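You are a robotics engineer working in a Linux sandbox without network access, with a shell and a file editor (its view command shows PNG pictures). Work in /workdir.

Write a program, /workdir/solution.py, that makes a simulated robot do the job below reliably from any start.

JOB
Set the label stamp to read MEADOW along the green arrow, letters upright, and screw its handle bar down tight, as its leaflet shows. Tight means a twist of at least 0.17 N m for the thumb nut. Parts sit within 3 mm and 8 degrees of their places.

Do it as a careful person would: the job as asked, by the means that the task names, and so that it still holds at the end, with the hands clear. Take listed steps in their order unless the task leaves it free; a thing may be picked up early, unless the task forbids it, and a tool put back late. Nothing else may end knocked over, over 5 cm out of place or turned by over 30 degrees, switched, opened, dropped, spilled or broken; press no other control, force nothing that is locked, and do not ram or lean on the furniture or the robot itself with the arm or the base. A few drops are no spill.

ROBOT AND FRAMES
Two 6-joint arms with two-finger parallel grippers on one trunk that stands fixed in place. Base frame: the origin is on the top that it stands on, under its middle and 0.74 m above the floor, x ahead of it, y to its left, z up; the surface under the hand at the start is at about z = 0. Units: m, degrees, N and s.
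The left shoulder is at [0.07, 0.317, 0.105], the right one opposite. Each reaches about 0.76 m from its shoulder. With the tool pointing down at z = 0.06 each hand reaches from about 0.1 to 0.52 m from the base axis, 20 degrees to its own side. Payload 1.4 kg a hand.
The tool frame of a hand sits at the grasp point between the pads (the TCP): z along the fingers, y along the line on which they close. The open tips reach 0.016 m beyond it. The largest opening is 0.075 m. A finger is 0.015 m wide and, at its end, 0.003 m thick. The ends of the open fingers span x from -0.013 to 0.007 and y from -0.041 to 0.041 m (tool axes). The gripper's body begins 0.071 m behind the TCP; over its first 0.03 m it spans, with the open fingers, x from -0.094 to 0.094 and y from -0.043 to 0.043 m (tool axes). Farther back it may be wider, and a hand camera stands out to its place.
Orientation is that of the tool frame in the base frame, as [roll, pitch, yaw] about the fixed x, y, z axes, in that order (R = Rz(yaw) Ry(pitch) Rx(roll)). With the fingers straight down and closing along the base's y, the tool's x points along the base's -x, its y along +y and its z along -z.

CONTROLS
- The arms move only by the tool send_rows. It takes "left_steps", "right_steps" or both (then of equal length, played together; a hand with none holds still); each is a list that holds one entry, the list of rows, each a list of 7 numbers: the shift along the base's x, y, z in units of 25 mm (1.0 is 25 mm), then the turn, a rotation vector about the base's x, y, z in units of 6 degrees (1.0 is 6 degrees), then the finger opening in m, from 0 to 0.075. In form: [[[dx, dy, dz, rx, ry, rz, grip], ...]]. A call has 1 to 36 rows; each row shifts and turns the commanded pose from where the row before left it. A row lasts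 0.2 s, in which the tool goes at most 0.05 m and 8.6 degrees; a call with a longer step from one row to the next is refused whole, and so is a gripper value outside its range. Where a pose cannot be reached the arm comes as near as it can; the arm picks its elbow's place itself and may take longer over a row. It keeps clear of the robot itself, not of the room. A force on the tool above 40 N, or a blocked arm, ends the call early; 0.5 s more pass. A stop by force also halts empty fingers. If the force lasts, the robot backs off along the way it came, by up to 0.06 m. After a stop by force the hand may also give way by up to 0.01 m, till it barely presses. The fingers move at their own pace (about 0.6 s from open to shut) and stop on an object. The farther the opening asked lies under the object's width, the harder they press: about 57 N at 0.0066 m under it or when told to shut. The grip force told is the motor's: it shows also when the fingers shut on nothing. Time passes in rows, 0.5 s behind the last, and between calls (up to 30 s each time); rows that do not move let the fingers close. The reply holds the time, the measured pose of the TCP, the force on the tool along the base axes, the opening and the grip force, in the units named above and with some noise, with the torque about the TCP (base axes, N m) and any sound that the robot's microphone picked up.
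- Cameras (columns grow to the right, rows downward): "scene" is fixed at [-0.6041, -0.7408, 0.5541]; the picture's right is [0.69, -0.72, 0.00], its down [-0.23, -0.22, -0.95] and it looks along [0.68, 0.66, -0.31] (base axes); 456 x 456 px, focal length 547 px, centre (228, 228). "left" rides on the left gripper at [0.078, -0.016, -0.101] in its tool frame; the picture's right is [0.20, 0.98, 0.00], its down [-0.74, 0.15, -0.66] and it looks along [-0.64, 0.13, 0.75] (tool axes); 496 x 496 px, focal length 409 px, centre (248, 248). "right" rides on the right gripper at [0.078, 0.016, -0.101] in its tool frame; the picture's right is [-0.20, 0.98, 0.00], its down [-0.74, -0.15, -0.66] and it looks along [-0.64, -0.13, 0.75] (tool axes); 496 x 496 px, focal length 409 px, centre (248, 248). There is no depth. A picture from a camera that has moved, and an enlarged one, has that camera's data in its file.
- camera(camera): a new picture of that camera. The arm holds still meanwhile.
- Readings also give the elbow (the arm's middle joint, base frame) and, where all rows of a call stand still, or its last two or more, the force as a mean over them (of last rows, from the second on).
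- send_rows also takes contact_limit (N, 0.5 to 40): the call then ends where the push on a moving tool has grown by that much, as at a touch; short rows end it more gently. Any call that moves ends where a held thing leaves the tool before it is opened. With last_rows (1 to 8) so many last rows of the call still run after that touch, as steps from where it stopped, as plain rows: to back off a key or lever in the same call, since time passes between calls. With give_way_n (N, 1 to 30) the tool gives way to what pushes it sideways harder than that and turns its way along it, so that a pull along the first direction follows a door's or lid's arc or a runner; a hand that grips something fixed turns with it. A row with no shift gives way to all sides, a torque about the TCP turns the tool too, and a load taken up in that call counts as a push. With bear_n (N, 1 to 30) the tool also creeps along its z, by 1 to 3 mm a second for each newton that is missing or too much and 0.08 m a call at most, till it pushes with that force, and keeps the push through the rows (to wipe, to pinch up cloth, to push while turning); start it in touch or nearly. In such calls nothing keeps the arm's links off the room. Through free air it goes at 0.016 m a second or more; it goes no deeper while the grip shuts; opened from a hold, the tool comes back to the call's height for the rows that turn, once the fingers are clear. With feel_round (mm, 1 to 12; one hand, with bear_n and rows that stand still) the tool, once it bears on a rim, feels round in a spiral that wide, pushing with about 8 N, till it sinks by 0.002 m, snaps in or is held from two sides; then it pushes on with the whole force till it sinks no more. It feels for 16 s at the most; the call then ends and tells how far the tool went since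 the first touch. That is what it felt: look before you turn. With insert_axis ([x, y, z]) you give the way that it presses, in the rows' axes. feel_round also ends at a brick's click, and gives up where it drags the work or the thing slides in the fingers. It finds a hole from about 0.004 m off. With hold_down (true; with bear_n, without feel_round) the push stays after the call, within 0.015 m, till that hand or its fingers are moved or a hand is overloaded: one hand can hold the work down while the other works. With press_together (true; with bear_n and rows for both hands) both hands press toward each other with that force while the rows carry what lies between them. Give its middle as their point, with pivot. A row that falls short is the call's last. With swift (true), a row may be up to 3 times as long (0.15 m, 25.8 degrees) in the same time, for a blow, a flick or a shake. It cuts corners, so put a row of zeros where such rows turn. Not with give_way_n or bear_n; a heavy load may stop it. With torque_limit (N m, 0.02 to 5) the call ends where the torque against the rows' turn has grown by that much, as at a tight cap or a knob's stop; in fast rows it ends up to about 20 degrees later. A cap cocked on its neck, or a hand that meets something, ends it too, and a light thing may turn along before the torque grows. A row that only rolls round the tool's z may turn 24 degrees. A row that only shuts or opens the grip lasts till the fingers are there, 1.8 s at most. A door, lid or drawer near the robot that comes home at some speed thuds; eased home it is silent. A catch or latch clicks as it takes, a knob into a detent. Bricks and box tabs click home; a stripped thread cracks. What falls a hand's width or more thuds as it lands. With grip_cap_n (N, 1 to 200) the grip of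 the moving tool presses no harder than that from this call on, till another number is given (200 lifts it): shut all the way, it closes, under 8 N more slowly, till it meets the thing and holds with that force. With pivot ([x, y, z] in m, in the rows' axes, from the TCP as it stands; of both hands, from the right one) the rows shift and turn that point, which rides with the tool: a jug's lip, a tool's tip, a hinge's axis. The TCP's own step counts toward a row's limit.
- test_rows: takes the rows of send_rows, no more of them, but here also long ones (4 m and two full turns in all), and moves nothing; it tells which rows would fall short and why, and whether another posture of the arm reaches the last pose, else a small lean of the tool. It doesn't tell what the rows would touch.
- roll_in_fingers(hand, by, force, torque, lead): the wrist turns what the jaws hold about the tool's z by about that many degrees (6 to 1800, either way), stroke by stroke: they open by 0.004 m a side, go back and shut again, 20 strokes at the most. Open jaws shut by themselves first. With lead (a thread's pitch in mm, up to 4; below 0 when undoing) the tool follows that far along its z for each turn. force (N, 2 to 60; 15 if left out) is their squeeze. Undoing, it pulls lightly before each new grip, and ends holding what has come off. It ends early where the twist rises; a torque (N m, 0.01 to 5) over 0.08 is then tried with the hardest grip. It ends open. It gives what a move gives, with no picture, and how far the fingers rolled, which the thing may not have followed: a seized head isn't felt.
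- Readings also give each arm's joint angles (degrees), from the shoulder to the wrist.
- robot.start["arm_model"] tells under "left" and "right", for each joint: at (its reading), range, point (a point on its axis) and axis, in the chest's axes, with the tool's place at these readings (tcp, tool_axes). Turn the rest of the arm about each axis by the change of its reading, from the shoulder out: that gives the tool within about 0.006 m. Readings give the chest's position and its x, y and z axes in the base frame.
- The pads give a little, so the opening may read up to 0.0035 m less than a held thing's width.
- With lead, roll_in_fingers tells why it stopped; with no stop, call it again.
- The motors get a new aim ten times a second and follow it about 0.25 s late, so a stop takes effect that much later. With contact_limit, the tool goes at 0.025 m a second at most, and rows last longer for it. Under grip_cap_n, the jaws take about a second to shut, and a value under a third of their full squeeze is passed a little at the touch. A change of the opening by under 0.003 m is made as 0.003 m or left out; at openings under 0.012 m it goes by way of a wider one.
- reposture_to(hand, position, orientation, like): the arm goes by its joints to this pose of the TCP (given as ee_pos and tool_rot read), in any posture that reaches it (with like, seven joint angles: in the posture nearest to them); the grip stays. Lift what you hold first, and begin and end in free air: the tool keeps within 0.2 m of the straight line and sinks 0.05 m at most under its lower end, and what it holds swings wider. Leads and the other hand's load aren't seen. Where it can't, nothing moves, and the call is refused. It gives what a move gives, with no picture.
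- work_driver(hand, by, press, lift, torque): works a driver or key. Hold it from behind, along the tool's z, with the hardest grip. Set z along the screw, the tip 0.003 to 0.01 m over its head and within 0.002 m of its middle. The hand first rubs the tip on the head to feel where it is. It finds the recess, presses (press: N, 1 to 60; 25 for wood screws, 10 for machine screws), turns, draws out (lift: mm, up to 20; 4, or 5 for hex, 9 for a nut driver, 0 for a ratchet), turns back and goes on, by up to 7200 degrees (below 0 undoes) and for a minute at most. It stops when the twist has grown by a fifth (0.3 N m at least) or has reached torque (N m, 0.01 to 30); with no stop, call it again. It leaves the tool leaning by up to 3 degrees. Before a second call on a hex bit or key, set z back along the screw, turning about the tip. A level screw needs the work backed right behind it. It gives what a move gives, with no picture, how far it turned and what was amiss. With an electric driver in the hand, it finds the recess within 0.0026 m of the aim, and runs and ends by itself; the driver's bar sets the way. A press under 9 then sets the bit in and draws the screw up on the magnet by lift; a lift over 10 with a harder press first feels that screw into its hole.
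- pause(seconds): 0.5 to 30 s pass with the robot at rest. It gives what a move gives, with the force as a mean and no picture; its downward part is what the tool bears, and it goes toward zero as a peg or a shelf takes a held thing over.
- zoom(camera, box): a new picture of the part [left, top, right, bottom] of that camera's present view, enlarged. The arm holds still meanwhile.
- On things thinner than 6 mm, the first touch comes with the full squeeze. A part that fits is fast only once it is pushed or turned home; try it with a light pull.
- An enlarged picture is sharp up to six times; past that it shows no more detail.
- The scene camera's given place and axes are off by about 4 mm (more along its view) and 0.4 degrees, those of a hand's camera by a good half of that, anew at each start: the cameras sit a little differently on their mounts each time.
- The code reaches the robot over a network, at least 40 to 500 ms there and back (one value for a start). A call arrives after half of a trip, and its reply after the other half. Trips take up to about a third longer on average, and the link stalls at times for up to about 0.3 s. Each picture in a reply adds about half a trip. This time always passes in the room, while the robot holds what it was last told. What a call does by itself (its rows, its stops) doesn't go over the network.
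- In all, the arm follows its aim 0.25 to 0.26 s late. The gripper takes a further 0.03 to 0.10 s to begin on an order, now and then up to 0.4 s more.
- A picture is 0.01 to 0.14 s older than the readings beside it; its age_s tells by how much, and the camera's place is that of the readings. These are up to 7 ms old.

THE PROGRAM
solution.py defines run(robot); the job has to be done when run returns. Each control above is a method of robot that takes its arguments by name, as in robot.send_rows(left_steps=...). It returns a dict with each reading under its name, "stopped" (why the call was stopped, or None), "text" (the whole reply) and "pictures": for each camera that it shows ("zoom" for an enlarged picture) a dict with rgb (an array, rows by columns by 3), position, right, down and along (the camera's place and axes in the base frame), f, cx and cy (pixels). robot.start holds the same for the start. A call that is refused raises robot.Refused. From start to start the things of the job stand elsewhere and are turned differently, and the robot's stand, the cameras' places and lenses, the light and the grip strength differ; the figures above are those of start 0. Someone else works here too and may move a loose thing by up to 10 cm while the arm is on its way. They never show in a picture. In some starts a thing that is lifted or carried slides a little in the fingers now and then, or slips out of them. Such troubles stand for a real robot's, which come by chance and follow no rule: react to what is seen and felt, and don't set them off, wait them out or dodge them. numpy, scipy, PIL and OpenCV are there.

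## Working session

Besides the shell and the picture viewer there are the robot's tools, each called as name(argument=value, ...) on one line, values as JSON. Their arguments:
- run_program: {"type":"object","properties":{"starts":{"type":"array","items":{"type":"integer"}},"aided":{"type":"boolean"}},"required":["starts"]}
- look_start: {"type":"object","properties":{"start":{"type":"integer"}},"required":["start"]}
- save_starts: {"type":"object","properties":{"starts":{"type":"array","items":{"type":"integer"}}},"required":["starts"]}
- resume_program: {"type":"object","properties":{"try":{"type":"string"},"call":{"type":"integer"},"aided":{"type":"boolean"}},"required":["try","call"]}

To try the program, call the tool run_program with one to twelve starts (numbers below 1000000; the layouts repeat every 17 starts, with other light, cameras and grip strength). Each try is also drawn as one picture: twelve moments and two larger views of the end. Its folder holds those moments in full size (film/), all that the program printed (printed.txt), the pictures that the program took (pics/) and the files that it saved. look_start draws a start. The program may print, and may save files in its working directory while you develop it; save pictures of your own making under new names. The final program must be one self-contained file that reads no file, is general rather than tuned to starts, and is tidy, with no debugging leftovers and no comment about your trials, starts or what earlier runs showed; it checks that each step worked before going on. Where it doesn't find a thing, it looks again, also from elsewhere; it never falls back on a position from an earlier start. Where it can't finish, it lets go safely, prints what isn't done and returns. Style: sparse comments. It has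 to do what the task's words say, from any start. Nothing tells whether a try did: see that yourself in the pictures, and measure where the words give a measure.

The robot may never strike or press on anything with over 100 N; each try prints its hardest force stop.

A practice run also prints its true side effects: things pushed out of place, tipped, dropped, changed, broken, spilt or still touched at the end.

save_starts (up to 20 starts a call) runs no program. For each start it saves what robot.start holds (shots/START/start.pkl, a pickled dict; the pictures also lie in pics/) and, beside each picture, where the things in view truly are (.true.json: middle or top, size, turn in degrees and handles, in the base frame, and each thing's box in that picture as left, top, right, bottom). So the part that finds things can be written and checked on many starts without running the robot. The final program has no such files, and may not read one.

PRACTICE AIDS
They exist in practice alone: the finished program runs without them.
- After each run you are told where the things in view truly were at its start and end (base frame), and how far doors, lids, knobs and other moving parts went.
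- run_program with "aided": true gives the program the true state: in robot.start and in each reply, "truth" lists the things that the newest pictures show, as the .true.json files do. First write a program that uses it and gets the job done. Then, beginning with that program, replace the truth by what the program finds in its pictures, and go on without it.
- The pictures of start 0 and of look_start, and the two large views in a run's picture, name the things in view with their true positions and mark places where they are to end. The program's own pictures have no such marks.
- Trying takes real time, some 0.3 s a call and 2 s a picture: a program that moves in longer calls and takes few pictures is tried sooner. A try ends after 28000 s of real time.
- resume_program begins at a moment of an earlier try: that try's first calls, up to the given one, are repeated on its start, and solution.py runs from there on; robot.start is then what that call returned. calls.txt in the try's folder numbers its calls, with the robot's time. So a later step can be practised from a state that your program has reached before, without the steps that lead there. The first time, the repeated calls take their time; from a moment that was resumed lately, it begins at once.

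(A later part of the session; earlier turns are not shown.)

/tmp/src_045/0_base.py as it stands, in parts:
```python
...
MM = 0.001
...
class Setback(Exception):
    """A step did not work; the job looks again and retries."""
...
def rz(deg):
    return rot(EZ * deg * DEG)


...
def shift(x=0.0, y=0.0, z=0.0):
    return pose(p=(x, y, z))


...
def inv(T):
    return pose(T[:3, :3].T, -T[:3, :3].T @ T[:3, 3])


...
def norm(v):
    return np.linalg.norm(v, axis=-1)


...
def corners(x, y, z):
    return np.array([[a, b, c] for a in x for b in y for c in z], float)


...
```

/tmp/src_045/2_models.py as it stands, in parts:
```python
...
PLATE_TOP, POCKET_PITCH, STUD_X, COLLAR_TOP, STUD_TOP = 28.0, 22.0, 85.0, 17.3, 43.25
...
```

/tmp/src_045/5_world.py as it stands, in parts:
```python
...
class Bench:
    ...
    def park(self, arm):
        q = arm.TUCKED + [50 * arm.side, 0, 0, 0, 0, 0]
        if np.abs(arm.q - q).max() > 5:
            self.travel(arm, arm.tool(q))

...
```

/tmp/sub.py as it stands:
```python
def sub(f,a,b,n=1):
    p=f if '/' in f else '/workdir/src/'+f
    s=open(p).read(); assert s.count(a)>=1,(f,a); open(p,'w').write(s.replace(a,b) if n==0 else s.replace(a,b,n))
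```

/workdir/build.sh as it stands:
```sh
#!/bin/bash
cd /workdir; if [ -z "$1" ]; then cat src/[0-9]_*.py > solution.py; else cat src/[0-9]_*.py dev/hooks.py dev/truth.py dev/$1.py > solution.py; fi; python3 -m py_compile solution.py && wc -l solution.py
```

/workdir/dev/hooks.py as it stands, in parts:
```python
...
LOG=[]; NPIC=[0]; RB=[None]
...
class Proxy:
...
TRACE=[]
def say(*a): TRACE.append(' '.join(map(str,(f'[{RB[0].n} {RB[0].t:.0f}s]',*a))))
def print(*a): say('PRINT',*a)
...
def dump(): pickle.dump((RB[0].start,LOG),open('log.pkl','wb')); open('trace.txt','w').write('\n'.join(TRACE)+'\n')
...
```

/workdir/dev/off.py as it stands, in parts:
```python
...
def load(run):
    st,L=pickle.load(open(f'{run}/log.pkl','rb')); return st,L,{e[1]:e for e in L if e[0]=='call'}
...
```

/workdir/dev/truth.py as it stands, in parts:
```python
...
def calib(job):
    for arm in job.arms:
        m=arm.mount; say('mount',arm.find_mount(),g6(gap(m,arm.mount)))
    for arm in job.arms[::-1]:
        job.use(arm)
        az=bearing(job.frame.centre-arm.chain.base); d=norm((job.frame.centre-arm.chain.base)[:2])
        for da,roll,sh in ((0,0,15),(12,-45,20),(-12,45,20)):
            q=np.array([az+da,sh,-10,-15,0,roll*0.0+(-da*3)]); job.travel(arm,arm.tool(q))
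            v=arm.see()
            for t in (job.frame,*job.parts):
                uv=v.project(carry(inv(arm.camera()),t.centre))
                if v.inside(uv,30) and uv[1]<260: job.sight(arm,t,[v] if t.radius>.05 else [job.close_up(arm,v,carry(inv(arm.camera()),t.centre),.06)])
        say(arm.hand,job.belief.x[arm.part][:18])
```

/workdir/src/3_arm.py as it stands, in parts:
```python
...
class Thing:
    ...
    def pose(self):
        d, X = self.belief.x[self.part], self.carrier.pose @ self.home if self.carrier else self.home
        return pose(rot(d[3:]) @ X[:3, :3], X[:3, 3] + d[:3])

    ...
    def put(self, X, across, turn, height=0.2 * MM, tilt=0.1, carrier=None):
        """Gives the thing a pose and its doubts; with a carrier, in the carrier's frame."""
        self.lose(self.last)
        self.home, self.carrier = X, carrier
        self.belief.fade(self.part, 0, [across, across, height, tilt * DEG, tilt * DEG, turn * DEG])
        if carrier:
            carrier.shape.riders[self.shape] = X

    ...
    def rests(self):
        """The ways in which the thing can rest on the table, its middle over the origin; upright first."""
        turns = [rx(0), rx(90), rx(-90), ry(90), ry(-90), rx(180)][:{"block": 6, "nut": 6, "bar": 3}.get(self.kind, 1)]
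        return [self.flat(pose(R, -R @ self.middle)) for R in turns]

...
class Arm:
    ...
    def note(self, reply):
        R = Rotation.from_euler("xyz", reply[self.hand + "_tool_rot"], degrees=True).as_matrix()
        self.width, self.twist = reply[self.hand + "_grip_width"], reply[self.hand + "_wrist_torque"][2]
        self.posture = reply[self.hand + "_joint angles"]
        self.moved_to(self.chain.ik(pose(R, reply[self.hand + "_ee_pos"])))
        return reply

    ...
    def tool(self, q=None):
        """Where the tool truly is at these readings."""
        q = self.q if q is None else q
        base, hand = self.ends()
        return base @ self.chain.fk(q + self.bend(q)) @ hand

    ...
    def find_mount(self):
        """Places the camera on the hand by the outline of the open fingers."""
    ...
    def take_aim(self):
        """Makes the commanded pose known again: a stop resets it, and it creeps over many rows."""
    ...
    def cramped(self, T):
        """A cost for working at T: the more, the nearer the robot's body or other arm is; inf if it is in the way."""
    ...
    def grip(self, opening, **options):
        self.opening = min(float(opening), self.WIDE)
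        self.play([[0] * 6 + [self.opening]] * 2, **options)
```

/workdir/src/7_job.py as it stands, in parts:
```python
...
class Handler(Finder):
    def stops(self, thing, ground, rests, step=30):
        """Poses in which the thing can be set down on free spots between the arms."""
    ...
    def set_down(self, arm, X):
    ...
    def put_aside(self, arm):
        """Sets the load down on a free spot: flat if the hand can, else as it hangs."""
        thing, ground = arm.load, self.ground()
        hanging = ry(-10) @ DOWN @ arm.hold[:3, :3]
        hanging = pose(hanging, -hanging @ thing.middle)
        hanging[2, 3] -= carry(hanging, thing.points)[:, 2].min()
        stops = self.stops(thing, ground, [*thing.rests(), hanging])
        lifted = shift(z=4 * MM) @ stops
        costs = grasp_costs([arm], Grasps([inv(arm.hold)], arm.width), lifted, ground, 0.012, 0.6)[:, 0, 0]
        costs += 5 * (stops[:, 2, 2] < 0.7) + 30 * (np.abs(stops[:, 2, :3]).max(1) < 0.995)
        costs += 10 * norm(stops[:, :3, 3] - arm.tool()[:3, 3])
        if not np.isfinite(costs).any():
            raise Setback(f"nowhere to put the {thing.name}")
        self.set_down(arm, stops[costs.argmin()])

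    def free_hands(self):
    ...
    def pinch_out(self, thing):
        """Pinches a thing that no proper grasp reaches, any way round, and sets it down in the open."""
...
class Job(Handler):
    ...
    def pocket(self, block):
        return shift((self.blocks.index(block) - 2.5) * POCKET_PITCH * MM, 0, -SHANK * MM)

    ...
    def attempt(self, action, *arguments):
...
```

run_program(starts=[1,5,10], aided=true)

```text
start 1: the program ran to its end; ended at 153 s after 104 calls; force stops 0; side effects: none; picture: runs/047_start1/film.png
truly, at the start (base frame, m): letter block middle [0.451, -0.013, 0.017], turned 80.0 degrees; letter block middle [0.48, 0.28, 0.017], turned 85.0 degrees; letter block middle [0.237, 0.224, 0.017], turned 69.0 degrees; letter block middle [0.472, 0.222, 0.017], turned 166.0 degrees; letter block middle [0.531, 0.35, 0.017], turned -127.0 degrees; letter block middle [0.205, 0.16, 0.017], turned 27.0 degrees; handle bar middle [0.348, -0.338, 0.032], turned 150.0 degrees; thumb nut middle [0.333, -0.118, 0.007], turned -135.0 degrees; thumb nut middle [0.21, -0.189, 0.007], turned 148.0 degrees; letter holder middle [0.337, 0.305, 0.009], turned -90.0 degrees; stamp frame middle [0.352, 0.06, 0.044], turned -90.0 degrees; toy lantern middle [0.242, -0.511, 0.049], turned -90.0 degrees; toadstool cap middle [0.332, -0.54, 0.01], turned -90.0 degrees; toadstool stem middle [0.242, -0.553, 0.033], turned -90.0 degrees; stamp leaflet middle [0.629, 0.065, 0.133], turned -89.0 degrees; toadstool cap middle [0.377, -0.6, 0.01], turned -90.0 degrees
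truly, at the end (base frame, m): letter block middle [0.451, -0.013, 0.017], turned 80.0 degrees; letter block middle [0.237, 0.224, 0.017], turned 69.0 degrees; letter block middle [0.137, 0.156, 0.017], turned 1.0 degrees; handle bar middle [0.348, -0.338, 0.032], turned 150.0 degrees; thumb nut middle [0.333, -0.118, 0.007], turned -135.0 degrees; toy lantern middle [0.242, -0.511, 0.049], turned -90.0 degrees; toadstool stem middle [0.242, -0.553, 0.033], turned -90.0 degrees; stamp frame middle [0.352, 0.06, 0.044], turned -90.0 degrees; letter holder middle [0.337, 0.305, 0.009], turned -90.0 degrees; toadstool stem middle [0.242, -0.595, 0.033], turned -90.0 degrees; peg holder middle [0.242, -0.595, 0.01], turned -90.0 degrees; toadstool cap middle [0.332, -0.54, 0.01], turned -90.0 degrees; chimney pot middle [0.242, -0.637, 0.027], turned -90.0 degrees; toadstool stem middle [0.242, -0.679, 0.033], turned -90.0 degrees; toadstool cap middle [0.377, -0.6, 0.01], turned -90.0 degrees; toadstool cap middle [0.337, -0.665, 0.01], turned -90.0 degrees
calls 104 pics 34 real 86s cpu 39s
survey 0 79
~~~~~~^^^^^^^
  File "solution.py", line 2005, in g
    try: r=f(s,*a,**k)
           ~^^^^^^^^^^
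  File "solution.py", line 1925, in attempt
    action(*arguments)
    ~~~~~~^^^^^^^^^^^^
  File "solution.py", line 2115, in pinch
    ws=[e[4][job.active.hand+'_grip_width'] for e in LOG[nl:] if e[0]=='call' and e[2]=='camera']
        ~~~~^^^^^^^^^^^^^^^^^^^^^^^^^^^^^^^
KeyError: 'left_grip_width'

start 5: the program ran to its end; ended at 148 s after 92 calls; force stops 0; side effects: none; picture: runs/047_start5/film.png
truly, at the start (base frame, m): letter block middle [0.389, 0.112, 0.017], turned -179.0 degrees; letter block middle [0.125, 0.169, 0.017], turned 179.0 degrees; letter block middle [0.177, 0.073, 0.017], turned 81.0 degrees; letter block middle [0.404, 0.003, 0.017], turned 74.0 degrees; letter block middle [0.376, 0.389, 0.017], turned 3.0 degrees; letter block middle [0.394, 0.046, 0.017], turned 97.0 degrees; handle bar middle [0.302, -0.242, 0.032], turned 100.0 degrees; thumb nut middle [0.229, -0.208, 0.007], turned -63.0 degrees; thumb nut middle [0.224, 0.135, 0.007], turned -151.0 degrees; letter holder middle [0.287, 0.305, 0.009], turned -90.0 degrees; stamp frame middle [0.302, 0.06, 0.044], turned -90.0 degrees; stamp leaflet middle [0.56, 0.014, 0.133], turned -89.0 degrees
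truly, at the end (base frame, m): letter block middle [0.382, 0.111, 0.017], turned 136.0 degrees; letter block middle [0.125, 0.169, 0.017], turned 179.0 degrees; letter block middle [0.177, 0.073, 0.017], turned 81.0 degrees; letter block middle [0.404, 0.003, 0.017], turned 74.0 degrees; letter block middle [0.394, 0.046, 0.017], turned 97.0 degrees; handle bar middle [0.302, -0.242, 0.032], turned 100.0 degrees; thumb nut middle [0.229, -0.208, 0.007], turned -63.0 degrees; thumb nut middle [0.224, 0.135, 0.007], turned -151.0 degrees; stamp frame middle [0.302, 0.06, 0.044], turned -90.0 degrees; toy lantern middle [0.192, -0.511, 0.049], turned -90.0 degrees; stamp leaflet middle [0.56, 0.014, 0.133], turned -89.0 degrees; toadstool stem middle [0.192, -0.553, 0.033], turned -90.0 degrees; letter holder middle [0.287, 0.305, 0.009], turned -90.0 degrees; toadstool stem middle [0.192, -0.595, 0.033], turned -90.0 degrees; toadstool cap middle [0.282, -0.54, 0.01], turned -90.0 degrees; peg holder middle [0.192, -0.595, 0.01], turned -90.0 degrees
calls 92 pics 31 real 77s cpu 38s
survey 0 66
~~~~~~^^^^^^^
  File "solution.py", line 2005, in g
    try: r=f(s,*a,**k)
           ~^^^^^^^^^^
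  File "solution.py", line 1925, in attempt
    action(*arguments)
    ~~~~~~^^^^^^^^^^^^
  File "solution.py", line 2115, in pinch
    ws=[e[4][job.active.hand+'_grip_width'] for e in LOG[nl:] if e[0]=='call' and e[2]=='camera']
        ~~~~^^^^^^^^^^^^^^^^^^^^^^^^^^^^^^^
KeyError: 'left_grip_width'

start 10: the program ran to its end; ended at 167 s after 95 calls; force stops 0; side effects: none; picture: runs/047_start10/film.png
truly, at the start (base frame, m): letter block middle [0.469, 0.242, 0.017], turned -24.0 degrees; letter block middle [0.281, -0.007, 0.017], turned 39.0 degrees; letter block middle [0.469, -0.09, 0.017], turned -147.0 degrees; letter block middle [0.264, -0.093, 0.017], turned -79.0 degrees; letter block middle [0.162, 0.138, 0.017], turned -73.0 degrees; letter block middle [0.547, 0.24, 0.017], turned -11.0 degrees; handle bar middle [0.394, -0.308, 0.032], turned -15.0 degrees; thumb nut middle [0.411, -0.028, 0.007], turned 27.0 degrees; letter holder middle [0.337, 0.205, 0.009], turned -90.0 degrees; stamp frame middle [0.352, -0.04, 0.044], turned -90.0 degrees; stamp leaflet middle [0.612, -0.011, 0.133], turned -87.0 degrees
truly, at the end (base frame, m): letter block middle [0.469, 0.242, 0.017], turned -24.0 degrees; letter block middle [0.281, -0.007, 0.017], turned 39.0 degrees; letter block middle [0.433, -0.069, 0.017], turned 43.0 degrees; letter block middle [0.264, -0.093, 0.017], turned -79.0 degrees; letter block middle [0.162, 0.138, 0.017], turned -73.0 degrees; handle bar middle [0.394, -0.308, 0.032], turned -15.0 degrees; thumb nut middle [0.411, -0.028, 0.007], turned 27.0 degrees; stamp frame middle [0.352, -0.04, 0.044], turned -90.0 degrees; stamp leaflet middle [0.612, -0.011, 0.133], turned -87.0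 degrees; letter holder middle [0.337, 0.205, 0.009], turned -90.0 degrees; moss tin middle [0.157, 0.765, 0.01], turned -70.0 degrees; charcoal carton middle [0.237, 0.765, 0.01], turned -96.0 degrees; coir tablet middle [0.317, 0.77, 0.01], turned -90.0 degrees
calls 95 pics 33 real 84s cpu 36s
survey 0 68
~~~~~^^^^^^^
  File "solution.py", line 2005, in g
    try: r=f(s,*a,**k)
           ~^^^^^^^^^^
  File "solution.py", line 1925, in attempt
    action(*arguments)
    ~~~~~~^^^^^^^^^^^^
  File "solution.py", line 2115, in pinch
    ws=[e[4][job.active.hand+'_grip_width'] for e in LOG[nl:] if e[0]=='call' and e[2]=='camera']
        ~~~~^^^^^^^^^^^^^^^^^^^^^^^^^^^^^^^
KeyError: 'right_grip_width'
```

```bash
cd /workdir && python3 - <<'E'
exec(open('/tmp/sub.py').read())
sub('dev/x16.py',"ws=[e[4][job.active.hand+'_grip_width'] for e in LOG[nl:] if e[0]=='call' and e[2]=='camera']","ws=[e[4][job.active.hand+'_grip_width'] for e in LOG[nl:] if e[0]=='call' and e[2]=='send_rows']; ws=ws[next((i for i,w in enumerate(ws) if w<job.wmax),0):] if 0 else ws[-7:-2]")
E
./build.sh x16
```

```text
2131 solution.py
```

run_program(starts=[1,5,10], aided=true)

```text
start 1: the program ran to its end; ended at 573 s after 405 calls; force stops 0; side effects: none; picture: runs/048_start1/film.png
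truly, at the start (base frame, m): letter block middle [0.451, -0.013, 0.017], turned 80.0 degrees; letter block middle [0.48, 0.28, 0.017], turned 85.0 degrees; letter block middle [0.237, 0.224, 0.017], turned 69.0 degrees; letter block middle [0.472, 0.222, 0.017], turned 166.0 degrees; letter block middle [0.531, 0.35, 0.017], turned -127.0 degrees; letter block middle [0.205, 0.16, 0.017], turned 27.0 degrees; handle bar middle [0.348, -0.338, 0.032], turned 150.0 degrees; thumb nut middle [0.333, -0.118, 0.007], turned -135.0 degrees; thumb nut middle [0.21, -0.189, 0.007], turned 148.0 degrees; letter holder middle [0.337, 0.305, 0.009], turned -90.0 degrees; stamp frame middle [0.352, 0.06, 0.044], turned -90.0 degrees; toy lantern middle [0.242, -0.511, 0.049], turned -90.0 degrees; toadstool cap middle [0.332, -0.54, 0.01], turned -90.0 degrees; toadstool stem middle [0.242, -0.553, 0.033], turned -90.0 degrees; stamp leaflet middle [0.629, 0.065, 0.133], turned -89.0 degrees; toadstool cap middle [0.377, -0.6, 0.01], turned -90.0 degrees
truly, at the end (base frame, m): letter block middle [0.192, 0.003, 0.012], turned -89.0 degrees; letter block middle [0.48, 0.28, 0.017], turned 85.0 degrees; letter block middle [0.16, 0.064, 0.012], turned -89.0 degrees; letter block middle [0.446, 0.228, 0.017], turned -179.0 degrees; letter block middle [0.201, -0.044, 0.012], turned -42.0 degrees; letter block middle [0.138, 0.156, 0.017], turned -29.0 degrees; handle bar middle [0.348, -0.338, 0.032], turned 150.0 degrees; thumb nut middle [0.3, -0.085, 0.007], turned -133.0 degrees; thumb nut middle [0.21, -0.189, 0.007], turned 148.0 degrees; stamp frame middle [0.352, 0.06, 0.044], turned -90.0 degrees; letter holder middle [0.337, 0.305, 0.009], turned -90.0 degrees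; stamp leaflet middle [0.629, 0.065, 0.133], turned -89.0 degrees
calls 405 pics 121 real 212s cpu 66s
survey 0 79
pinch letter W up [-0.  0.  1.] skew 41 [ok] calls 24 w [52. 30. 30. 30. 30.] moved 68 off 0 up [-0. -0.  1.]
pinch letter D up [0. 0. 1.] skew 15 [ok] calls 22 w [42. 19. 19. 19. 19.] moved 27 off 0 up [ 0. -0.  1.]
pinch thumb nut 1 up [ 0. -0.  1.] skew 44 [ok] calls 24 w [42. 24. 24. 24. 24.] moved 47 off 0 up [ 0. -0.  1.]
pinch letter A up [-0.  -1.   0.3] skew 45 [the letter A is not where it was] calls 23 w [62. 19. 19. 19. 19.] moved 37 off 12 up [-0. -1. -0.]
pinch letter A up [-0. -1. -0.] skew 30 [ok] calls 20 w [40. 24. 24. 24. 24.] moved 14 off 0 up [-0. -1.  0.]
pinch letter M up [-0.  -1.   0.3] skew 21 [the letter M has moved] calls 22 w [43. 20. 20. 20. 20.] moved 60 off 0 up [-0. -1. -0.]
pinch letter M up [-0. -1. -0.] skew 32 [ok] calls 25 w [52. 24. 24. 24. 24.] moved 4 off 0 up [ 0. -1. -0.]
pinch letter O up [-0.  -1.   0.3] skew 44 [the letter O is not where it was] calls 25 w [62. 20. 20. 20. 20.] moved 87 off 8 up [-0. -1. -0.]
pinch letter O up [-0. -1. -0.] skew 13 [the letter O has moved] calls 23 w [40. 19. 19. 19. 19.] moved 9 off 0 up [-0. -1. -0.]

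start 5: the program ran to its end; ended at 541 s after 368 calls; force stops 0; side effects: none; picture: runs/048_start5/film.png
truly, at the start (base frame, m): letter block middle [0.389, 0.112, 0.017], turned -179.0 degrees; letter block middle [0.125, 0.169, 0.017], turned 179.0 degrees; letter block middle [0.177, 0.073, 0.017], turned 81.0 degrees; letter block middle [0.404, 0.003, 0.017], turned 74.0 degrees; letter block middle [0.376, 0.389, 0.017], turned 3.0 degrees; letter block middle [0.394, 0.046, 0.017], turned 97.0 degrees; handle bar middle [0.302, -0.242, 0.032], turned 100.0 degrees; thumb nut middle [0.229, -0.208, 0.007], turned -63.0 degrees; thumb nut middle [0.224, 0.135, 0.007], turned -151.0 degrees; letter holder middle [0.287, 0.305, 0.009], turned -90.0 degrees; stamp frame middle [0.302, 0.06, 0.044], turned -90.0 degrees; stamp leaflet middle [0.56, 0.014, 0.133], turned -89.0 degrees
truly, at the end (base frame, m): letter block middle [0.38, 0.098, 0.017], turned -44.0 degrees; letter block middle [0.125, 0.169, 0.017], turned 179.0 degrees; letter block middle [0.163, 0.062, 0.012], turned -69.0 degrees; letter block middle [0.374, -0.002, 0.017], turned -120.0 degrees; letter block middle [0.387, 0.284, 0.01], turned 74.0 degrees; letter block middle [0.193, 0.005, 0.01], turned 30.0 degrees; handle bar middle [0.302, -0.242, 0.032], turned 100.0 degrees; thumb nut middle [0.229, -0.208, 0.007], turned -63.0 degrees; thumb nut middle [0.222, 0.098, 0.007], turned -10.0 degrees; stamp frame middle [0.302, 0.06, 0.044], turned -90.0 degrees; toy lantern middle [0.192, -0.511, 0.049], turned -90.0 degrees; toadstool stem middle [0.192, -0.553, 0.033], turned -90.0 degrees; toadstool stem middle [0.192, -0.595, 0.033], turned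 -90.0 degrees; toadstool cap middle [0.282, -0.54, 0.01], turned -90.0 degrees; peg holder middle [0.192, -0.595, 0.01], turned -90.0 degrees; chimney pot middle [0.192, -0.637, 0.027], turned -90.0 degrees
calls 368 pics 116 real 203s cpu 64s
survey 0 66
pinch letter M up [-0. -0.  1.] skew 16 [the letter M has moved] calls 28 w [42. 19. 19. 19. 19.] moved 16 off 0 up [0. 0. 1.]
pinch letter D up [-0. -0.  1.] skew 13 [ok] calls 25 w [23. 23. 23. 23. 23.] moved 31 off 0 up [-0. -0.  1.]
pinch thumb nut 1 up [ 0. -0.  1.] skew 39 [ok] calls 21 w [40. 24. 24. 24. 24.] moved 38 off 0 up [ 0. -0.  1.]
pinch letter A up [-0.  -1.   0.3] skew 45 [the letter A is not where it was] calls 23 w [62. 19. 19. 19. 19.] moved 37 off 13 up [-0.   1.   0.1]
pinch letter A up [-0.   1.   0.1] skew 20 [the letter A has moved] calls 22 w [43. 20. 20. 20. 20.] moved 13 off 0 up [0. 1. 0.]
pinch letter O up [ 1. -0. -0.] skew 28 [ok] calls 22 w [52. 28. 28. 28. 28.] moved 113 off 0 up [ 1. -0.  0.]
pinch letter O up [ 1. -0.  0.] skew 15 [the letter O has moved] calls 22 w [41. 23. 23. 23. 23.] moved 3 off 0 up [1. 0. 0.]
pinch letter W up [ 1. -0.  0.] skew 43 [the letter W is not where it was] calls 8 w [] moved 0 off 0 up [-1.  0. -0.]
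pinch letter W up [-1.  0. -0.] skew 28 [ok] calls 20 w [62. 38. 38. 38. 38.] moved 25 off 0 up [-1. -0. -0.]

start 10: the program ran to its end; ended at 571 s after 339 calls; force stops 0; side effects: none; picture: runs/048_start10/film.png
truly, at the start (base frame, m): letter block middle [0.469, 0.242, 0.017], turned -24.0 degrees; letter block middle [0.281, -0.007, 0.017], turned 39.0 degrees; letter block middle [0.469, -0.09, 0.017], turned -147.0 degrees; letter block middle [0.264, -0.093, 0.017], turned -79.0 degrees; letter block middle [0.162, 0.138, 0.017], turned -73.0 degrees; letter block middle [0.547, 0.24, 0.017], turned -11.0 degrees; handle bar middle [0.394, -0.308, 0.032], turned -15.0 degrees; thumb nut middle [0.411, -0.028, 0.007], turned 27.0 degrees; letter holder middle [0.337, 0.205, 0.009], turned -90.0 degrees; stamp frame middle [0.352, -0.04, 0.044], turned -90.0 degrees; stamp leaflet middle [0.612, -0.011, 0.133], turned -87.0 degrees
truly, at the end (base frame, m): letter block middle [0.142, 0.005, 0.012], turned -124.0 degrees; letter block middle [0.176, 0.061, 0.012], turned -50.0 degrees; letter block middle [0.433, -0.072, 0.017], turned 43.0 degrees; letter block middle [0.226, -0.124, 0.017], turned 19.0 degrees; letter block middle [0.162, -0.068, 0.01], turned 123.0 degrees; letter block middle [0.547, 0.24, 0.017], turned -11.0 degrees; handle bar middle [0.394, -0.308, 0.032], turned -15.0 degrees; thumb nut middle [0.145, -0.129, 0.007], turned 177.0 degrees; thumb nut middle [0.426, 0.008, 0.007], turned 1.0 degrees; stamp frame middle [0.352, -0.04, 0.044], turned -90.0 degrees; letter holder middle [0.337, 0.205, 0.009], turned -90.0 degrees; stamp leaflet middle [0.612, -0.011, 0.133], turned -87.0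 degrees
calls 339 pics 104 real 197s cpu 59s
survey 0 68
pinch letter A up [-0. -0.  1.] skew 17 [the letter A has moved] calls 28 w [19. 19. 19. 19. 19.] moved 41 off 0 up [-0. -0.  1.]
pinch letter D up [ 0. -0.  1.] skew 20 [the letter D has moved] calls 22 w [40. 19. 19. 19. 19.] moved 50 off 0 up [ 0. -0.  1.]
pinch thumb nut 1 up [0. 0. 1.] skew 27 [ok] calls 20 w [40. 24. 24. 24. 24.] moved 40 off 0 up [ 0. -0.  1.]
pinch letter O up [-1.  0.  0.] skew 42 [the letter O is not where it was] calls 9 w [] moved 0 off 0 up [ 1.  0. -0.]
pinch letter O up [ 1.  0. -0.] skew 33 [ok] calls 20 w [52. 28. 28. 28. 28.] moved 37 off 0 up [ 1. -0.  0.]
pinch letter E up [-0. -1.  0.] skew 44 [the letter E has moved] calls 23 w [62. 25. 25. 25. 24.] moved 33 off 0 up [-0. -1.  0.]
pinch letter E up [-0. -1.  0.] skew 28 [ok] calls 21 w [41. 24. 24. 24. 24.] moved 5 off 0 up [-0. -1. -0.]
pinch letter M up [-0. -1.  0.] skew 44 [the letter M slipped out] calls 14 w [62. 62.  0.  0.] moved 28 off 41 up [ 0.  -1.   0.1]
pinch letter M up [ 0.  -1.   0.1] skew 31 [the letter M is not where it was] calls 26 w [52. 19. 19. 19. 19.] moved 24 off 10 up [-0. -1. -0.]
```

```bash
cd /workdir && python3 - <<'E'
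exec(open('/tmp/sub.py').read())
f='src/7_job.py'
sub(f,'''        costs += 10 * norm(stops[:, :3, 3] - arm.tool()[:3, 3])
        if not np.isfinite(costs).any():
            raise Setback(f"nowhere to put the {thing.name}")
        self.set_down(arm, stops[costs.argmin()])
''','''        costs += 10 * norm(stops[:, :3, 3] - arm.tool()[:3, 3]) + 15 * np.abs(stops[:, 1, 3])
        for i in np.argsort(costs)[:40]:
            if np.isfinite(costs[i]) and np.isfinite(arm.cramped(lifted[i] @ inv(arm.hold))):
                return self.set_down(arm, stops[i])
        raise Setback(f"nowhere to put the {thing.name}")
''')
E
./build.sh x15; awk 'length>120' src/*.py
```

```text
2104 solution.py
```

run_program(starts=[180], aided=true)

```text
start 180: the program ran to its end; ended at 1453 s after 731 calls; force stops 0; side effects: none; picture: runs/049_start180/film.png
truly, at the start (base frame, m): letter block middle [0.469, 0.242, 0.017], turned -24.0 degrees; letter block middle [0.281, -0.007, 0.017], turned 39.0 degrees; letter block middle [0.469, -0.09, 0.017], turned -147.0 degrees; letter block middle [0.264, -0.093, 0.017], turned -79.0 degrees; letter block middle [0.162, 0.138, 0.017], turned -73.0 degrees; letter block middle [0.547, 0.24, 0.017], turned -11.0 degrees; handle bar middle [0.394, -0.308, 0.032], turned -15.0 degrees; thumb nut middle [0.145, -0.129, 0.007], turned 177.0 degrees; letter holder middle [0.337, 0.205, 0.009], turned -90.0 degrees; stamp frame middle [0.352, -0.04, 0.044], turned -90.0 degrees; stamp leaflet middle [0.612, -0.011, 0.133], turned -87.0 degrees
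truly, at the end (base frame, m): letter block middle [0.353, 0.016, 0.028], turned -90.0 degrees; letter block middle [0.352, -0.006, 0.028], turned -90.0 degrees; letter block middle [0.352, -0.029, 0.028], turned -90.0 degrees; letter block middle [0.352, -0.05, 0.028], turned -90.0 degrees; letter block middle [0.352, -0.073, 0.028], turned -91.0 degrees; letter block middle [0.352, -0.095, 0.028], turned -90.0 degrees; handle bar middle [0.352, -0.04, 0.077], turned -90.0 degrees; thumb nut middle [0.353, 0.045, 0.064], turned -79.0 degrees; thumb nut middle [0.352, -0.125, 0.064], turned 159.0 degrees; toy lantern middle [0.242, -0.611, 0.049], turned -90.0 degrees; toadstool stem middle [0.242, -0.653, 0.033], turned -90.0 degrees; letter holder middle [0.337, 0.205, 0.009], turned -90.0 degrees; toadstool stem middle [0.242, -0.695, 0.033], turned -90.0 degrees; toadstool cap middle [0.332, -0.64, 0.01], turned -90.0 degrees; peg holder middle [0.242, -0.695, 0.01], turned -90.0 degrees; toadstool cap middle [0.377, -0.7, 0.01], turned -90.0 degrees
lookouts 9 [] cpu 65s
[262 414s] the letter W has moved
[270 431s] the letter W has moved
[731 1453s] Done: the stamp reads MEADOW and both thumb nuts are tight.
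```

save_starts(starts=[180])

```text
shots/180: start.pkl, pics/000_scene.true.json, pics/000_right.true.json, pics/000_left.true.json
```

```bash
cd /workdir && cat > dev/x17.py <<'E'
def persist(job,*step,n=7):
    for i in range(n):
        if job.attempt(*step): return i
        any(job.attempt(job.free_hands) for _ in range(3))
    return 'FAILED'
def run(robot):
    now=robot.start
    S=pickle.load(open('/workdir/shots/180/start.pkl','rb'))
    robot=Proxy(robot); robot.start=S; t0=time.time()
    try:
        job=Job(robot); r=robot.pause(seconds=.5)
        for arm in job.arms: arm.q=None; arm.note(r); arm.take_aim(); arm.grip(.075)
        job.frame.put(pose(rz(-90),[.352,-.04,PLATE_TOP*MM]),3*MM,1)
        job.holder.put(pose(rz(-90),[.337,.205,0]),3*MM,1)
        job.leaflet.put(pose(rz(-87),[.612,-.011,0])@shift(y=-.0965),3*MM,1)
        job.bar.put(pose(rz(-15),[.394,-.308,0]),3*MM,1)
        for b in job.blocks[:4]: b.put(job.pocket(b),.6*MM,1,carrier=job.frame)
        job.blocks[5].put(pose(rz(-11),[.547,.24,0]),3*MM,2)
        job.nuts[0].put(pose(rz(0),[.145,-.129,0]),3*MM,2); job.nuts[1].put(pose(rz(0),[.411,-.028,0]),3*MM,2)
        job.rim=np.vstack([job.rim,corners((0,.7),(-.5,.5),(0,))])
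        job.chart[...,0]=1; job.chart[...,3]=1; job.surveyed=True; job.blind=False
        calib(job)
        O=job.blocks[4]; O.last=np.array([.13,.2,.02])
        builtins.print('set',persist(job,job.set_letter,O,n=12))
    except Exception: say('CRASH',traceback.format_exc())
    dump()
    for l in [l for l in TRACE if 'PRINT' in l or 'CRASH' in l or 'PLAN' in l or 'SITS' in l or 'ADOPT' in l][-20:]: builtins.print(l[-300:])
E
./build.sh x17; ls shots/180
```

```text
2109 solution.py
pics
start.pkl
```

resume_program(try="045_start180", call=243, aided=true)

```text
start 180: the program ran to its end; ended at 396 s after 15 calls; force stops 0; side effects: none; picture: runs/051_start180/film.png
truly, at the start (base frame, m): letter block middle [0.469, 0.242, 0.017], turned -24.0 degrees; letter block middle [0.281, -0.007, 0.017], turned 39.0 degrees; letter block middle [0.469, -0.09, 0.017], turned -147.0 degrees; letter block middle [0.264, -0.093, 0.017], turned -79.0 degrees; letter block middle [0.162, 0.138, 0.017], turned -73.0 degrees; letter block middle [0.547, 0.24, 0.017], turned -11.0 degrees; handle bar middle [0.394, -0.308, 0.032], turned -15.0 degrees; thumb nut middle [0.145, -0.129, 0.007], turned 177.0 degrees; letter holder middle [0.337, 0.205, 0.009], turned -90.0 degrees; stamp frame middle [0.352, -0.04, 0.044], turned -90.0 degrees; stamp leaflet middle [0.612, -0.011, 0.133], turned -87.0 degrees
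truly, at the end (base frame, m): letter block middle [0.351, 0.016, 0.028], turned -90.0 degrees; letter block middle [0.351, -0.006, 0.028], turned -90.0 degrees; letter block middle [0.351, -0.029, 0.028], turned -90.0 degrees; letter block middle [0.351, -0.05, 0.028], turned -90.0 degrees; letter block middle [0.071, 0.161, 0.012], turned -99.0 degrees; letter block middle [0.547, 0.24, 0.017], turned -11.0 degrees; handle bar middle [0.394, -0.308, 0.032], turned -15.0 degrees; thumb nut middle [0.145, -0.129, 0.007], turned 177.0 degrees; thumb nut middle [0.411, -0.028, 0.007], turned 27.0 degrees; stamp frame middle [0.351, -0.039, 0.044], turned -90.0 degrees; stamp leaflet middle [0.612, -0.011, 0.133], turned -87.0 degrees; letter holder middle [0.337, 0.205, 0.009], turned -90.0 degrees; charcoal carton middle [0.237, 0.765, 0.01], turned -96.0 degrees; coir tablet middle [0.317, 0.77, 0.01], turned -90.0 degrees
^^
  File "solution.py", line 594, in centre
    return carry(self.pose, self.middle)
                 ^^^^^^^^^
  File "solution.py", line 586, in pose
    return pose(rot(d[3:]) @ X[:3, :3], X[:3, 3] + d[:3])
                             ~^^^^^^^^
TypeError: 'NoneType' object is not subscriptable
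```

```bash
cd /workdir && python3 - <<'E'
exec(open('/tmp/sub.py').read())
sub('dev/truth.py',"for t in (job.frame,*job.parts):","for t in [t for t in (job.frame,*job.parts) if t.known]:")
sub('dev/x17.py',"O.last=np.array([.13,.2,.02])","O.last=np.array([.09,.16,.02])")
E
./build.sh x17
```

```text
2109 solution.py
```

resume_program(try="045_start180", call=243, aided=true)

```text
start 180: the program ran to its end; ended at 715 s after 352 calls; force stops 0; side effects: none; picture: runs/052_start180/film.png
truly, at the start (base frame, m): letter block middle [0.469, 0.242, 0.017], turned -24.0 degrees; letter block middle [0.281, -0.007, 0.017], turned 39.0 degrees; letter block middle [0.469, -0.09, 0.017], turned -147.0 degrees; letter block middle [0.264, -0.093, 0.017], turned -79.0 degrees; letter block middle [0.162, 0.138, 0.017], turned -73.0 degrees; letter block middle [0.547, 0.24, 0.017], turned -11.0 degrees; handle bar middle [0.394, -0.308, 0.032], turned -15.0 degrees; thumb nut middle [0.145, -0.129, 0.007], turned 177.0 degrees; letter holder middle [0.337, 0.205, 0.009], turned -90.0 degrees; stamp frame middle [0.352, -0.04, 0.044], turned -90.0 degrees; stamp leaflet middle [0.612, -0.011, 0.133], turned -87.0 degrees
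truly, at the end (base frame, m): letter block middle [0.351, -0.006, 0.028], turned -90.0 degrees; letter block middle [0.351, -0.029, 0.028], turned -90.0 degrees; letter block middle [0.351, -0.05, 0.028], turned -90.0 degrees; letter block middle [0.351, -0.072, 0.028], turned -90.0 degrees; letter block middle [0.547, 0.24, 0.017], turned -11.0 degrees; handle bar middle [0.394, -0.308, 0.032], turned -15.0 degrees; thumb nut middle [0.145, -0.129, 0.007], turned 177.0 degrees; thumb nut middle [0.411, -0.028, 0.007], turned 27.0 degrees; stamp frame middle [0.351, -0.039, 0.044], turned -90.0 degrees; toy lantern middle [0.242, -0.611, 0.049], turned -90.0 degrees; stamp leaflet middle [0.612, -0.011, 0.133], turned -87.0 degrees; letter holder middle [0.337, 0.205, 0.009], turned -90.0 degrees; toadstool stem middle [0.242, -0.653, 0.033], turned -90.0 degrees; toadstool stem middle [0.242, -0.695, 0.033], turned -90.0 degrees; toadstool cap middle [0.332, -0.64, 0.01], turned -90.0 degrees; peg holder middle [0.242, -0.695, 0.01], turned -90.0 degrees
set 2
[56 443s] ADOPT letter O True [0.07 0.17 0.01] [ 0.  1. -0.] -99
[119 457s] PLAN none letter O [0.07 0.17 0.01] [ 0.  1. -0.]
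[125 480s] ADOPT letter O True [0.07 0.17 0.01] [ 0.  1. -0.] -99
[125 480s] PRINT Setback: found no good grasp of the letter O
[189 497s] PLAN none letter O [0.07 0.17 0.01] [ 0.  1. -0.]
[265 564s] PRINT Setback: the letter O is not where it was
[268 567s] ADOPT letter O True [ 0.14 -0.01  0.01] [-0.02  1.    0.05] -53
[270 567s] PLAN letter O left at [ 0.14 -0.01  0.01] up [-0.  1.  0.] head 37 lean -13 w20 ('stop', array([0.29, 0.31]), array([0., 1., 0.])) 3.6s
[293 606s] PLAN letter O left at [0.28 0.32 0.01] up [-0.  1.  0.] head 120 lean -40 w20 ('stop', array([0.44, 0.21]), array([0., 0., 1.])) 3.5s
[318 658s] PLAN letter O left at [0.44 0.21 0.02] up [0. 0. 1.] head 33 lean 10 w24 goal 0.3s
[352 714s] SITS letter O True [ 0.1  0.2 -0.8  0.7  0.3  0.5]
```

```bash
cd /workdir && cat > dev/x18.py <<'E'
class Found(Exception): pass
def run(robot):
    robot=Proxy(robot); t0=time.time(); out=[]
    try:
        job=Job(robot)
        for arm in job.arms: arm.find_mount()
        job.rim=np.vstack([job.rim,corners((-.1,.7),(-.6,.6),(0,))])
        for arm in job.arms: job.park(arm)
        def ap(arm,thing,T): raise Found(f"{arm.hand[0]}{round(np.degrees(np.arccos(-T[2,2])))}")
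        job.approach=ap
        b=job.blocks[0]
        for x in (0.13,0.10,0.07,0.04,0.01):
            row=[]
            for y in (0,0.04,0.08,0.12,0.16,0.2,0.24,0.28,0.32,0.36,0.4):
                if np.hypot(x,y)<0.062 or norm(np.array([x,y,0])-job.arms[0].chain.base)<0.055: row.append('#'); continue
                b.put(pose(rz(20),(x,y,0))@b.rests()[1],MM,1); b.pinches=[]; n=robot.n
                try: job.pinch_out(b); row.append(f'-/{robot.n-n}')
                except Found as e: row.append(f'{e}/{robot.n-n}')
            out.append(f'{x:.2f} '+' '.join(f'{r:8s}' for r in row))
        out.append(str(job.arms[0].chain.base)+str(job.arms[0].chain.low)+str(job.arms[0].chain.high))
    except Exception: out.append(traceback.format_exc()[-500:])
    builtins.print('\n'.join(out))
E
./build.sh x18
```

```text
2104 solution.py
```

run_program(starts=[10], aided=true)

```text
start 10: the program ran to its end; ended at 326 s after 946 calls; force stops 0; side effects: none; picture: runs/053_start10/film.png
truly, at the start (base frame, m): letter block middle [0.469, 0.242, 0.017], turned -24.0 degrees; letter block middle [0.281, -0.007, 0.017], turned 39.0 degrees; letter block middle [0.469, -0.09, 0.017], turned -147.0 degrees; letter block middle [0.264, -0.093, 0.017], turned -79.0 degrees; letter block middle [0.162, 0.138, 0.017], turned -73.0 degrees; letter block middle [0.547, 0.24, 0.017], turned -11.0 degrees; handle bar middle [0.394, -0.308, 0.032], turned -15.0 degrees; thumb nut middle [0.411, -0.028, 0.007], turned 27.0 degrees; letter holder middle [0.337, 0.205, 0.009], turned -90.0 degrees; stamp frame middle [0.352, -0.04, 0.044], turned -90.0 degrees; stamp leaflet middle [0.612, -0.011, 0.133], turned -87.0 degrees
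truly, at the end (base frame, m): letter block middle [0.469, 0.242, 0.017], turned -24.0 degrees; letter block middle [0.469, -0.09, 0.017], turned -147.0 degrees; letter block middle [0.162, 0.138, 0.017], turned -73.0 degrees; letter block middle [0.547, 0.24, 0.017], turned -11.0 degrees; handle bar middle [0.394, -0.308, 0.032], turned -15.0 degrees; thumb nut middle [0.145, -0.129, 0.007], turned 177.0 degrees; toy lantern middle [0.242, -0.611, 0.049], turned -90.0 degrees; toadstool stem middle [0.242, -0.653, 0.033], turned -90.0 degrees; letter holder middle [0.337, 0.205, 0.009], turned -90.0 degrees; toadstool stem middle [0.242, -0.695, 0.033], turned -90.0 degrees; toadstool cap middle [0.332, -0.64, 0.01], turned -90.0 degrees; peg holder middle [0.242, -0.695, 0.01], turned -90.0 degrees; chimney pot middle [0.242, -0.737, 0.027], turned -90.0 degrees; moss tin middle [0.157, 0.765, 0.01], turned -70.0 degrees; charcoal carton middle [0.237, 0.765, 0.01], turned -96.0 degrees; toadstool cap middle [0.377, -0.7, 0.01], turned -90.0 degrees
0.13 r10/1    r20/1    l10/1    l10/1    l0/1     l0/2     l20/2    l30/13   l40/24   l40/51   l20/36  
0.10 r20/1    r20/1    l10/1    l10/1    l10/1    l10/1    l40/16   #        #        -/16     l40/67  
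0.07 r30/2    l30/11   l20/1    l20/1    l10/5    l30/15   -/27     #        #        -/4      l40/37  
0.04 #        #        l30/1    l20/1    l10/18   -/147    -/29     #        #        -/4      l40/33  
0.01 #        #        l40/10   l30/57   l20/122  l30/122  -/44     #        #        -/7      l10/2   
[0.06 0.3  0.  ][-173.  -88.  -62. -178.  -88. -118.][148. 118.  85.  -2.  88. 118.]
```

```bash
cd /workdir && ./build.sh && md5sum solution.py && rm -rf /tmp/src_054 && cp -r src /tmp/src_054 && awk 'length>120' solution.py; python3 -m pyflakes solution.py 2>&1 | head; diff -r /tmp/src_045 src | grep -v "^<" | cut -c1-150
```

```text
1957 solution.py
4063e0369919f19fc74033f1cc19f768  solution.py
python3.13: No module named pyflakes
diff -r /tmp/src_045/3_arm.py src/3_arm.py
51c51
---
>         self.carrier, self.sightings, self.shunned, self.stuck, self.pinches = None, 0, 0, False, []
diff -r /tmp/src_045/4_plan.py src/4_plan.py
4a5,7
> GRIP_POINT = {"block": 25.5 * MM * EZ, "bar": 48 * MM * EZ, "nut": 9 * MM * EZ}
> 
> 
34c37
---
>     poses = [tool_pose(h, a, GRIP_POINT["block"], 2 * MM * (s >= 0), s * MM) for h, a, s in choices.T]
43c46
---
>     poses = [tool_pose(h, a, GRIP_POINT["bar"], 9 * MM) for h, a in choices.T]
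51c54
---
>     poses = [tool_pose(h, a, GRIP_POINT["nut"], d * MM, s * MM) for h, a, d, s in zip(heading, lean, depth, aside)]
diff -r /tmp/src_045/7_job.py src/7_job.py
55,89d54
129a95,98
>         self.lift(arm, thing, grasp, sure)
>         self.shun(arm, thing, grasp, -2.0)
> 
>     def lift(self, arm, thing, grasp, sure):
131c100
---
>         arm.hold[1, 3] -= carry(arm.hold @ grasp, TIP)[1]
134d102
164,167c132,136
---
>         costs += 10 * norm(stops[:, :3, 3] - arm.tool()[:3, 3]) + 15 * np.abs(stops[:, 1, 3])
>         for i in np.argsort(costs)[:40]:
>             if np.isfinite(costs[i]) and np.isfinite(arm.cramped(lifted[i] @ inv(arm.hold))):
>                 return self.set_down(arm, stops[i])
>         raise Setback(f"nowhere to put the {thing.name}")
190a160,182
>     def pinch_out(self, thing):
>         """Pinches a thing that no proper grasp reaches, any way round, and sets it down in the open."""
>         point, widths = carry(thing.pose, GRIP_POINT[thing.kind]), (0.024, 0.034, 0.044)
>         point[2] = max(point[2] - 3 * MM, 4 * MM)
>         poses = inv(thing.pose) @ [tool_pose(h, a, point) for h, a in options(range(0, 360, 15), range(-50, 51, 10)).T]
>         costs = np.array([grasp_costs(self.arms, Grasps(poses, width), thing.pose[None], self.ground(), 0.012)[0]
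>                           + 50 * width for width in widths])
>         costs += 4 * sum(norm((poses - tried).reshape(-1, 16)) < 0.5 for tried in thing.pinches)
>         checked = set()
>         while np.isfinite(costs).any():
>             i, a, k = np.unravel_index(costs.argmin(), costs.shape)
>             arm = self.arms[a]
>             self.use(arm)
>             arm.opening = widths[i] + PLAY
>             if (a, k) in checked:
>                 thing.pinches.append(poses[k])
>                 self.approach(arm, thing, thing.pose @ poses[k])
>                 self.close_on(arm, thing.pose @ poses[k], GRASPS[thing.kind].force)
>                 self.lift(arm, thing, poses[k], False)
>                 return self.put_aside(arm)
>             checked.add((a, k))
>             costs[:, a, k] += arm.cramped(thing.pose @ poses[k])
> 
192c184
---
>         """At first only has the thing and its neighbours looked at anew; the next time, moves it."""
195c187
---
>             return self.pinch_out(thing)
349c341
---
>             poses = np.array([tool_pose(-h, lean, GRIP_POINT["nut"], 4.5 * MM) for h in range(0, 360, 4)])
```

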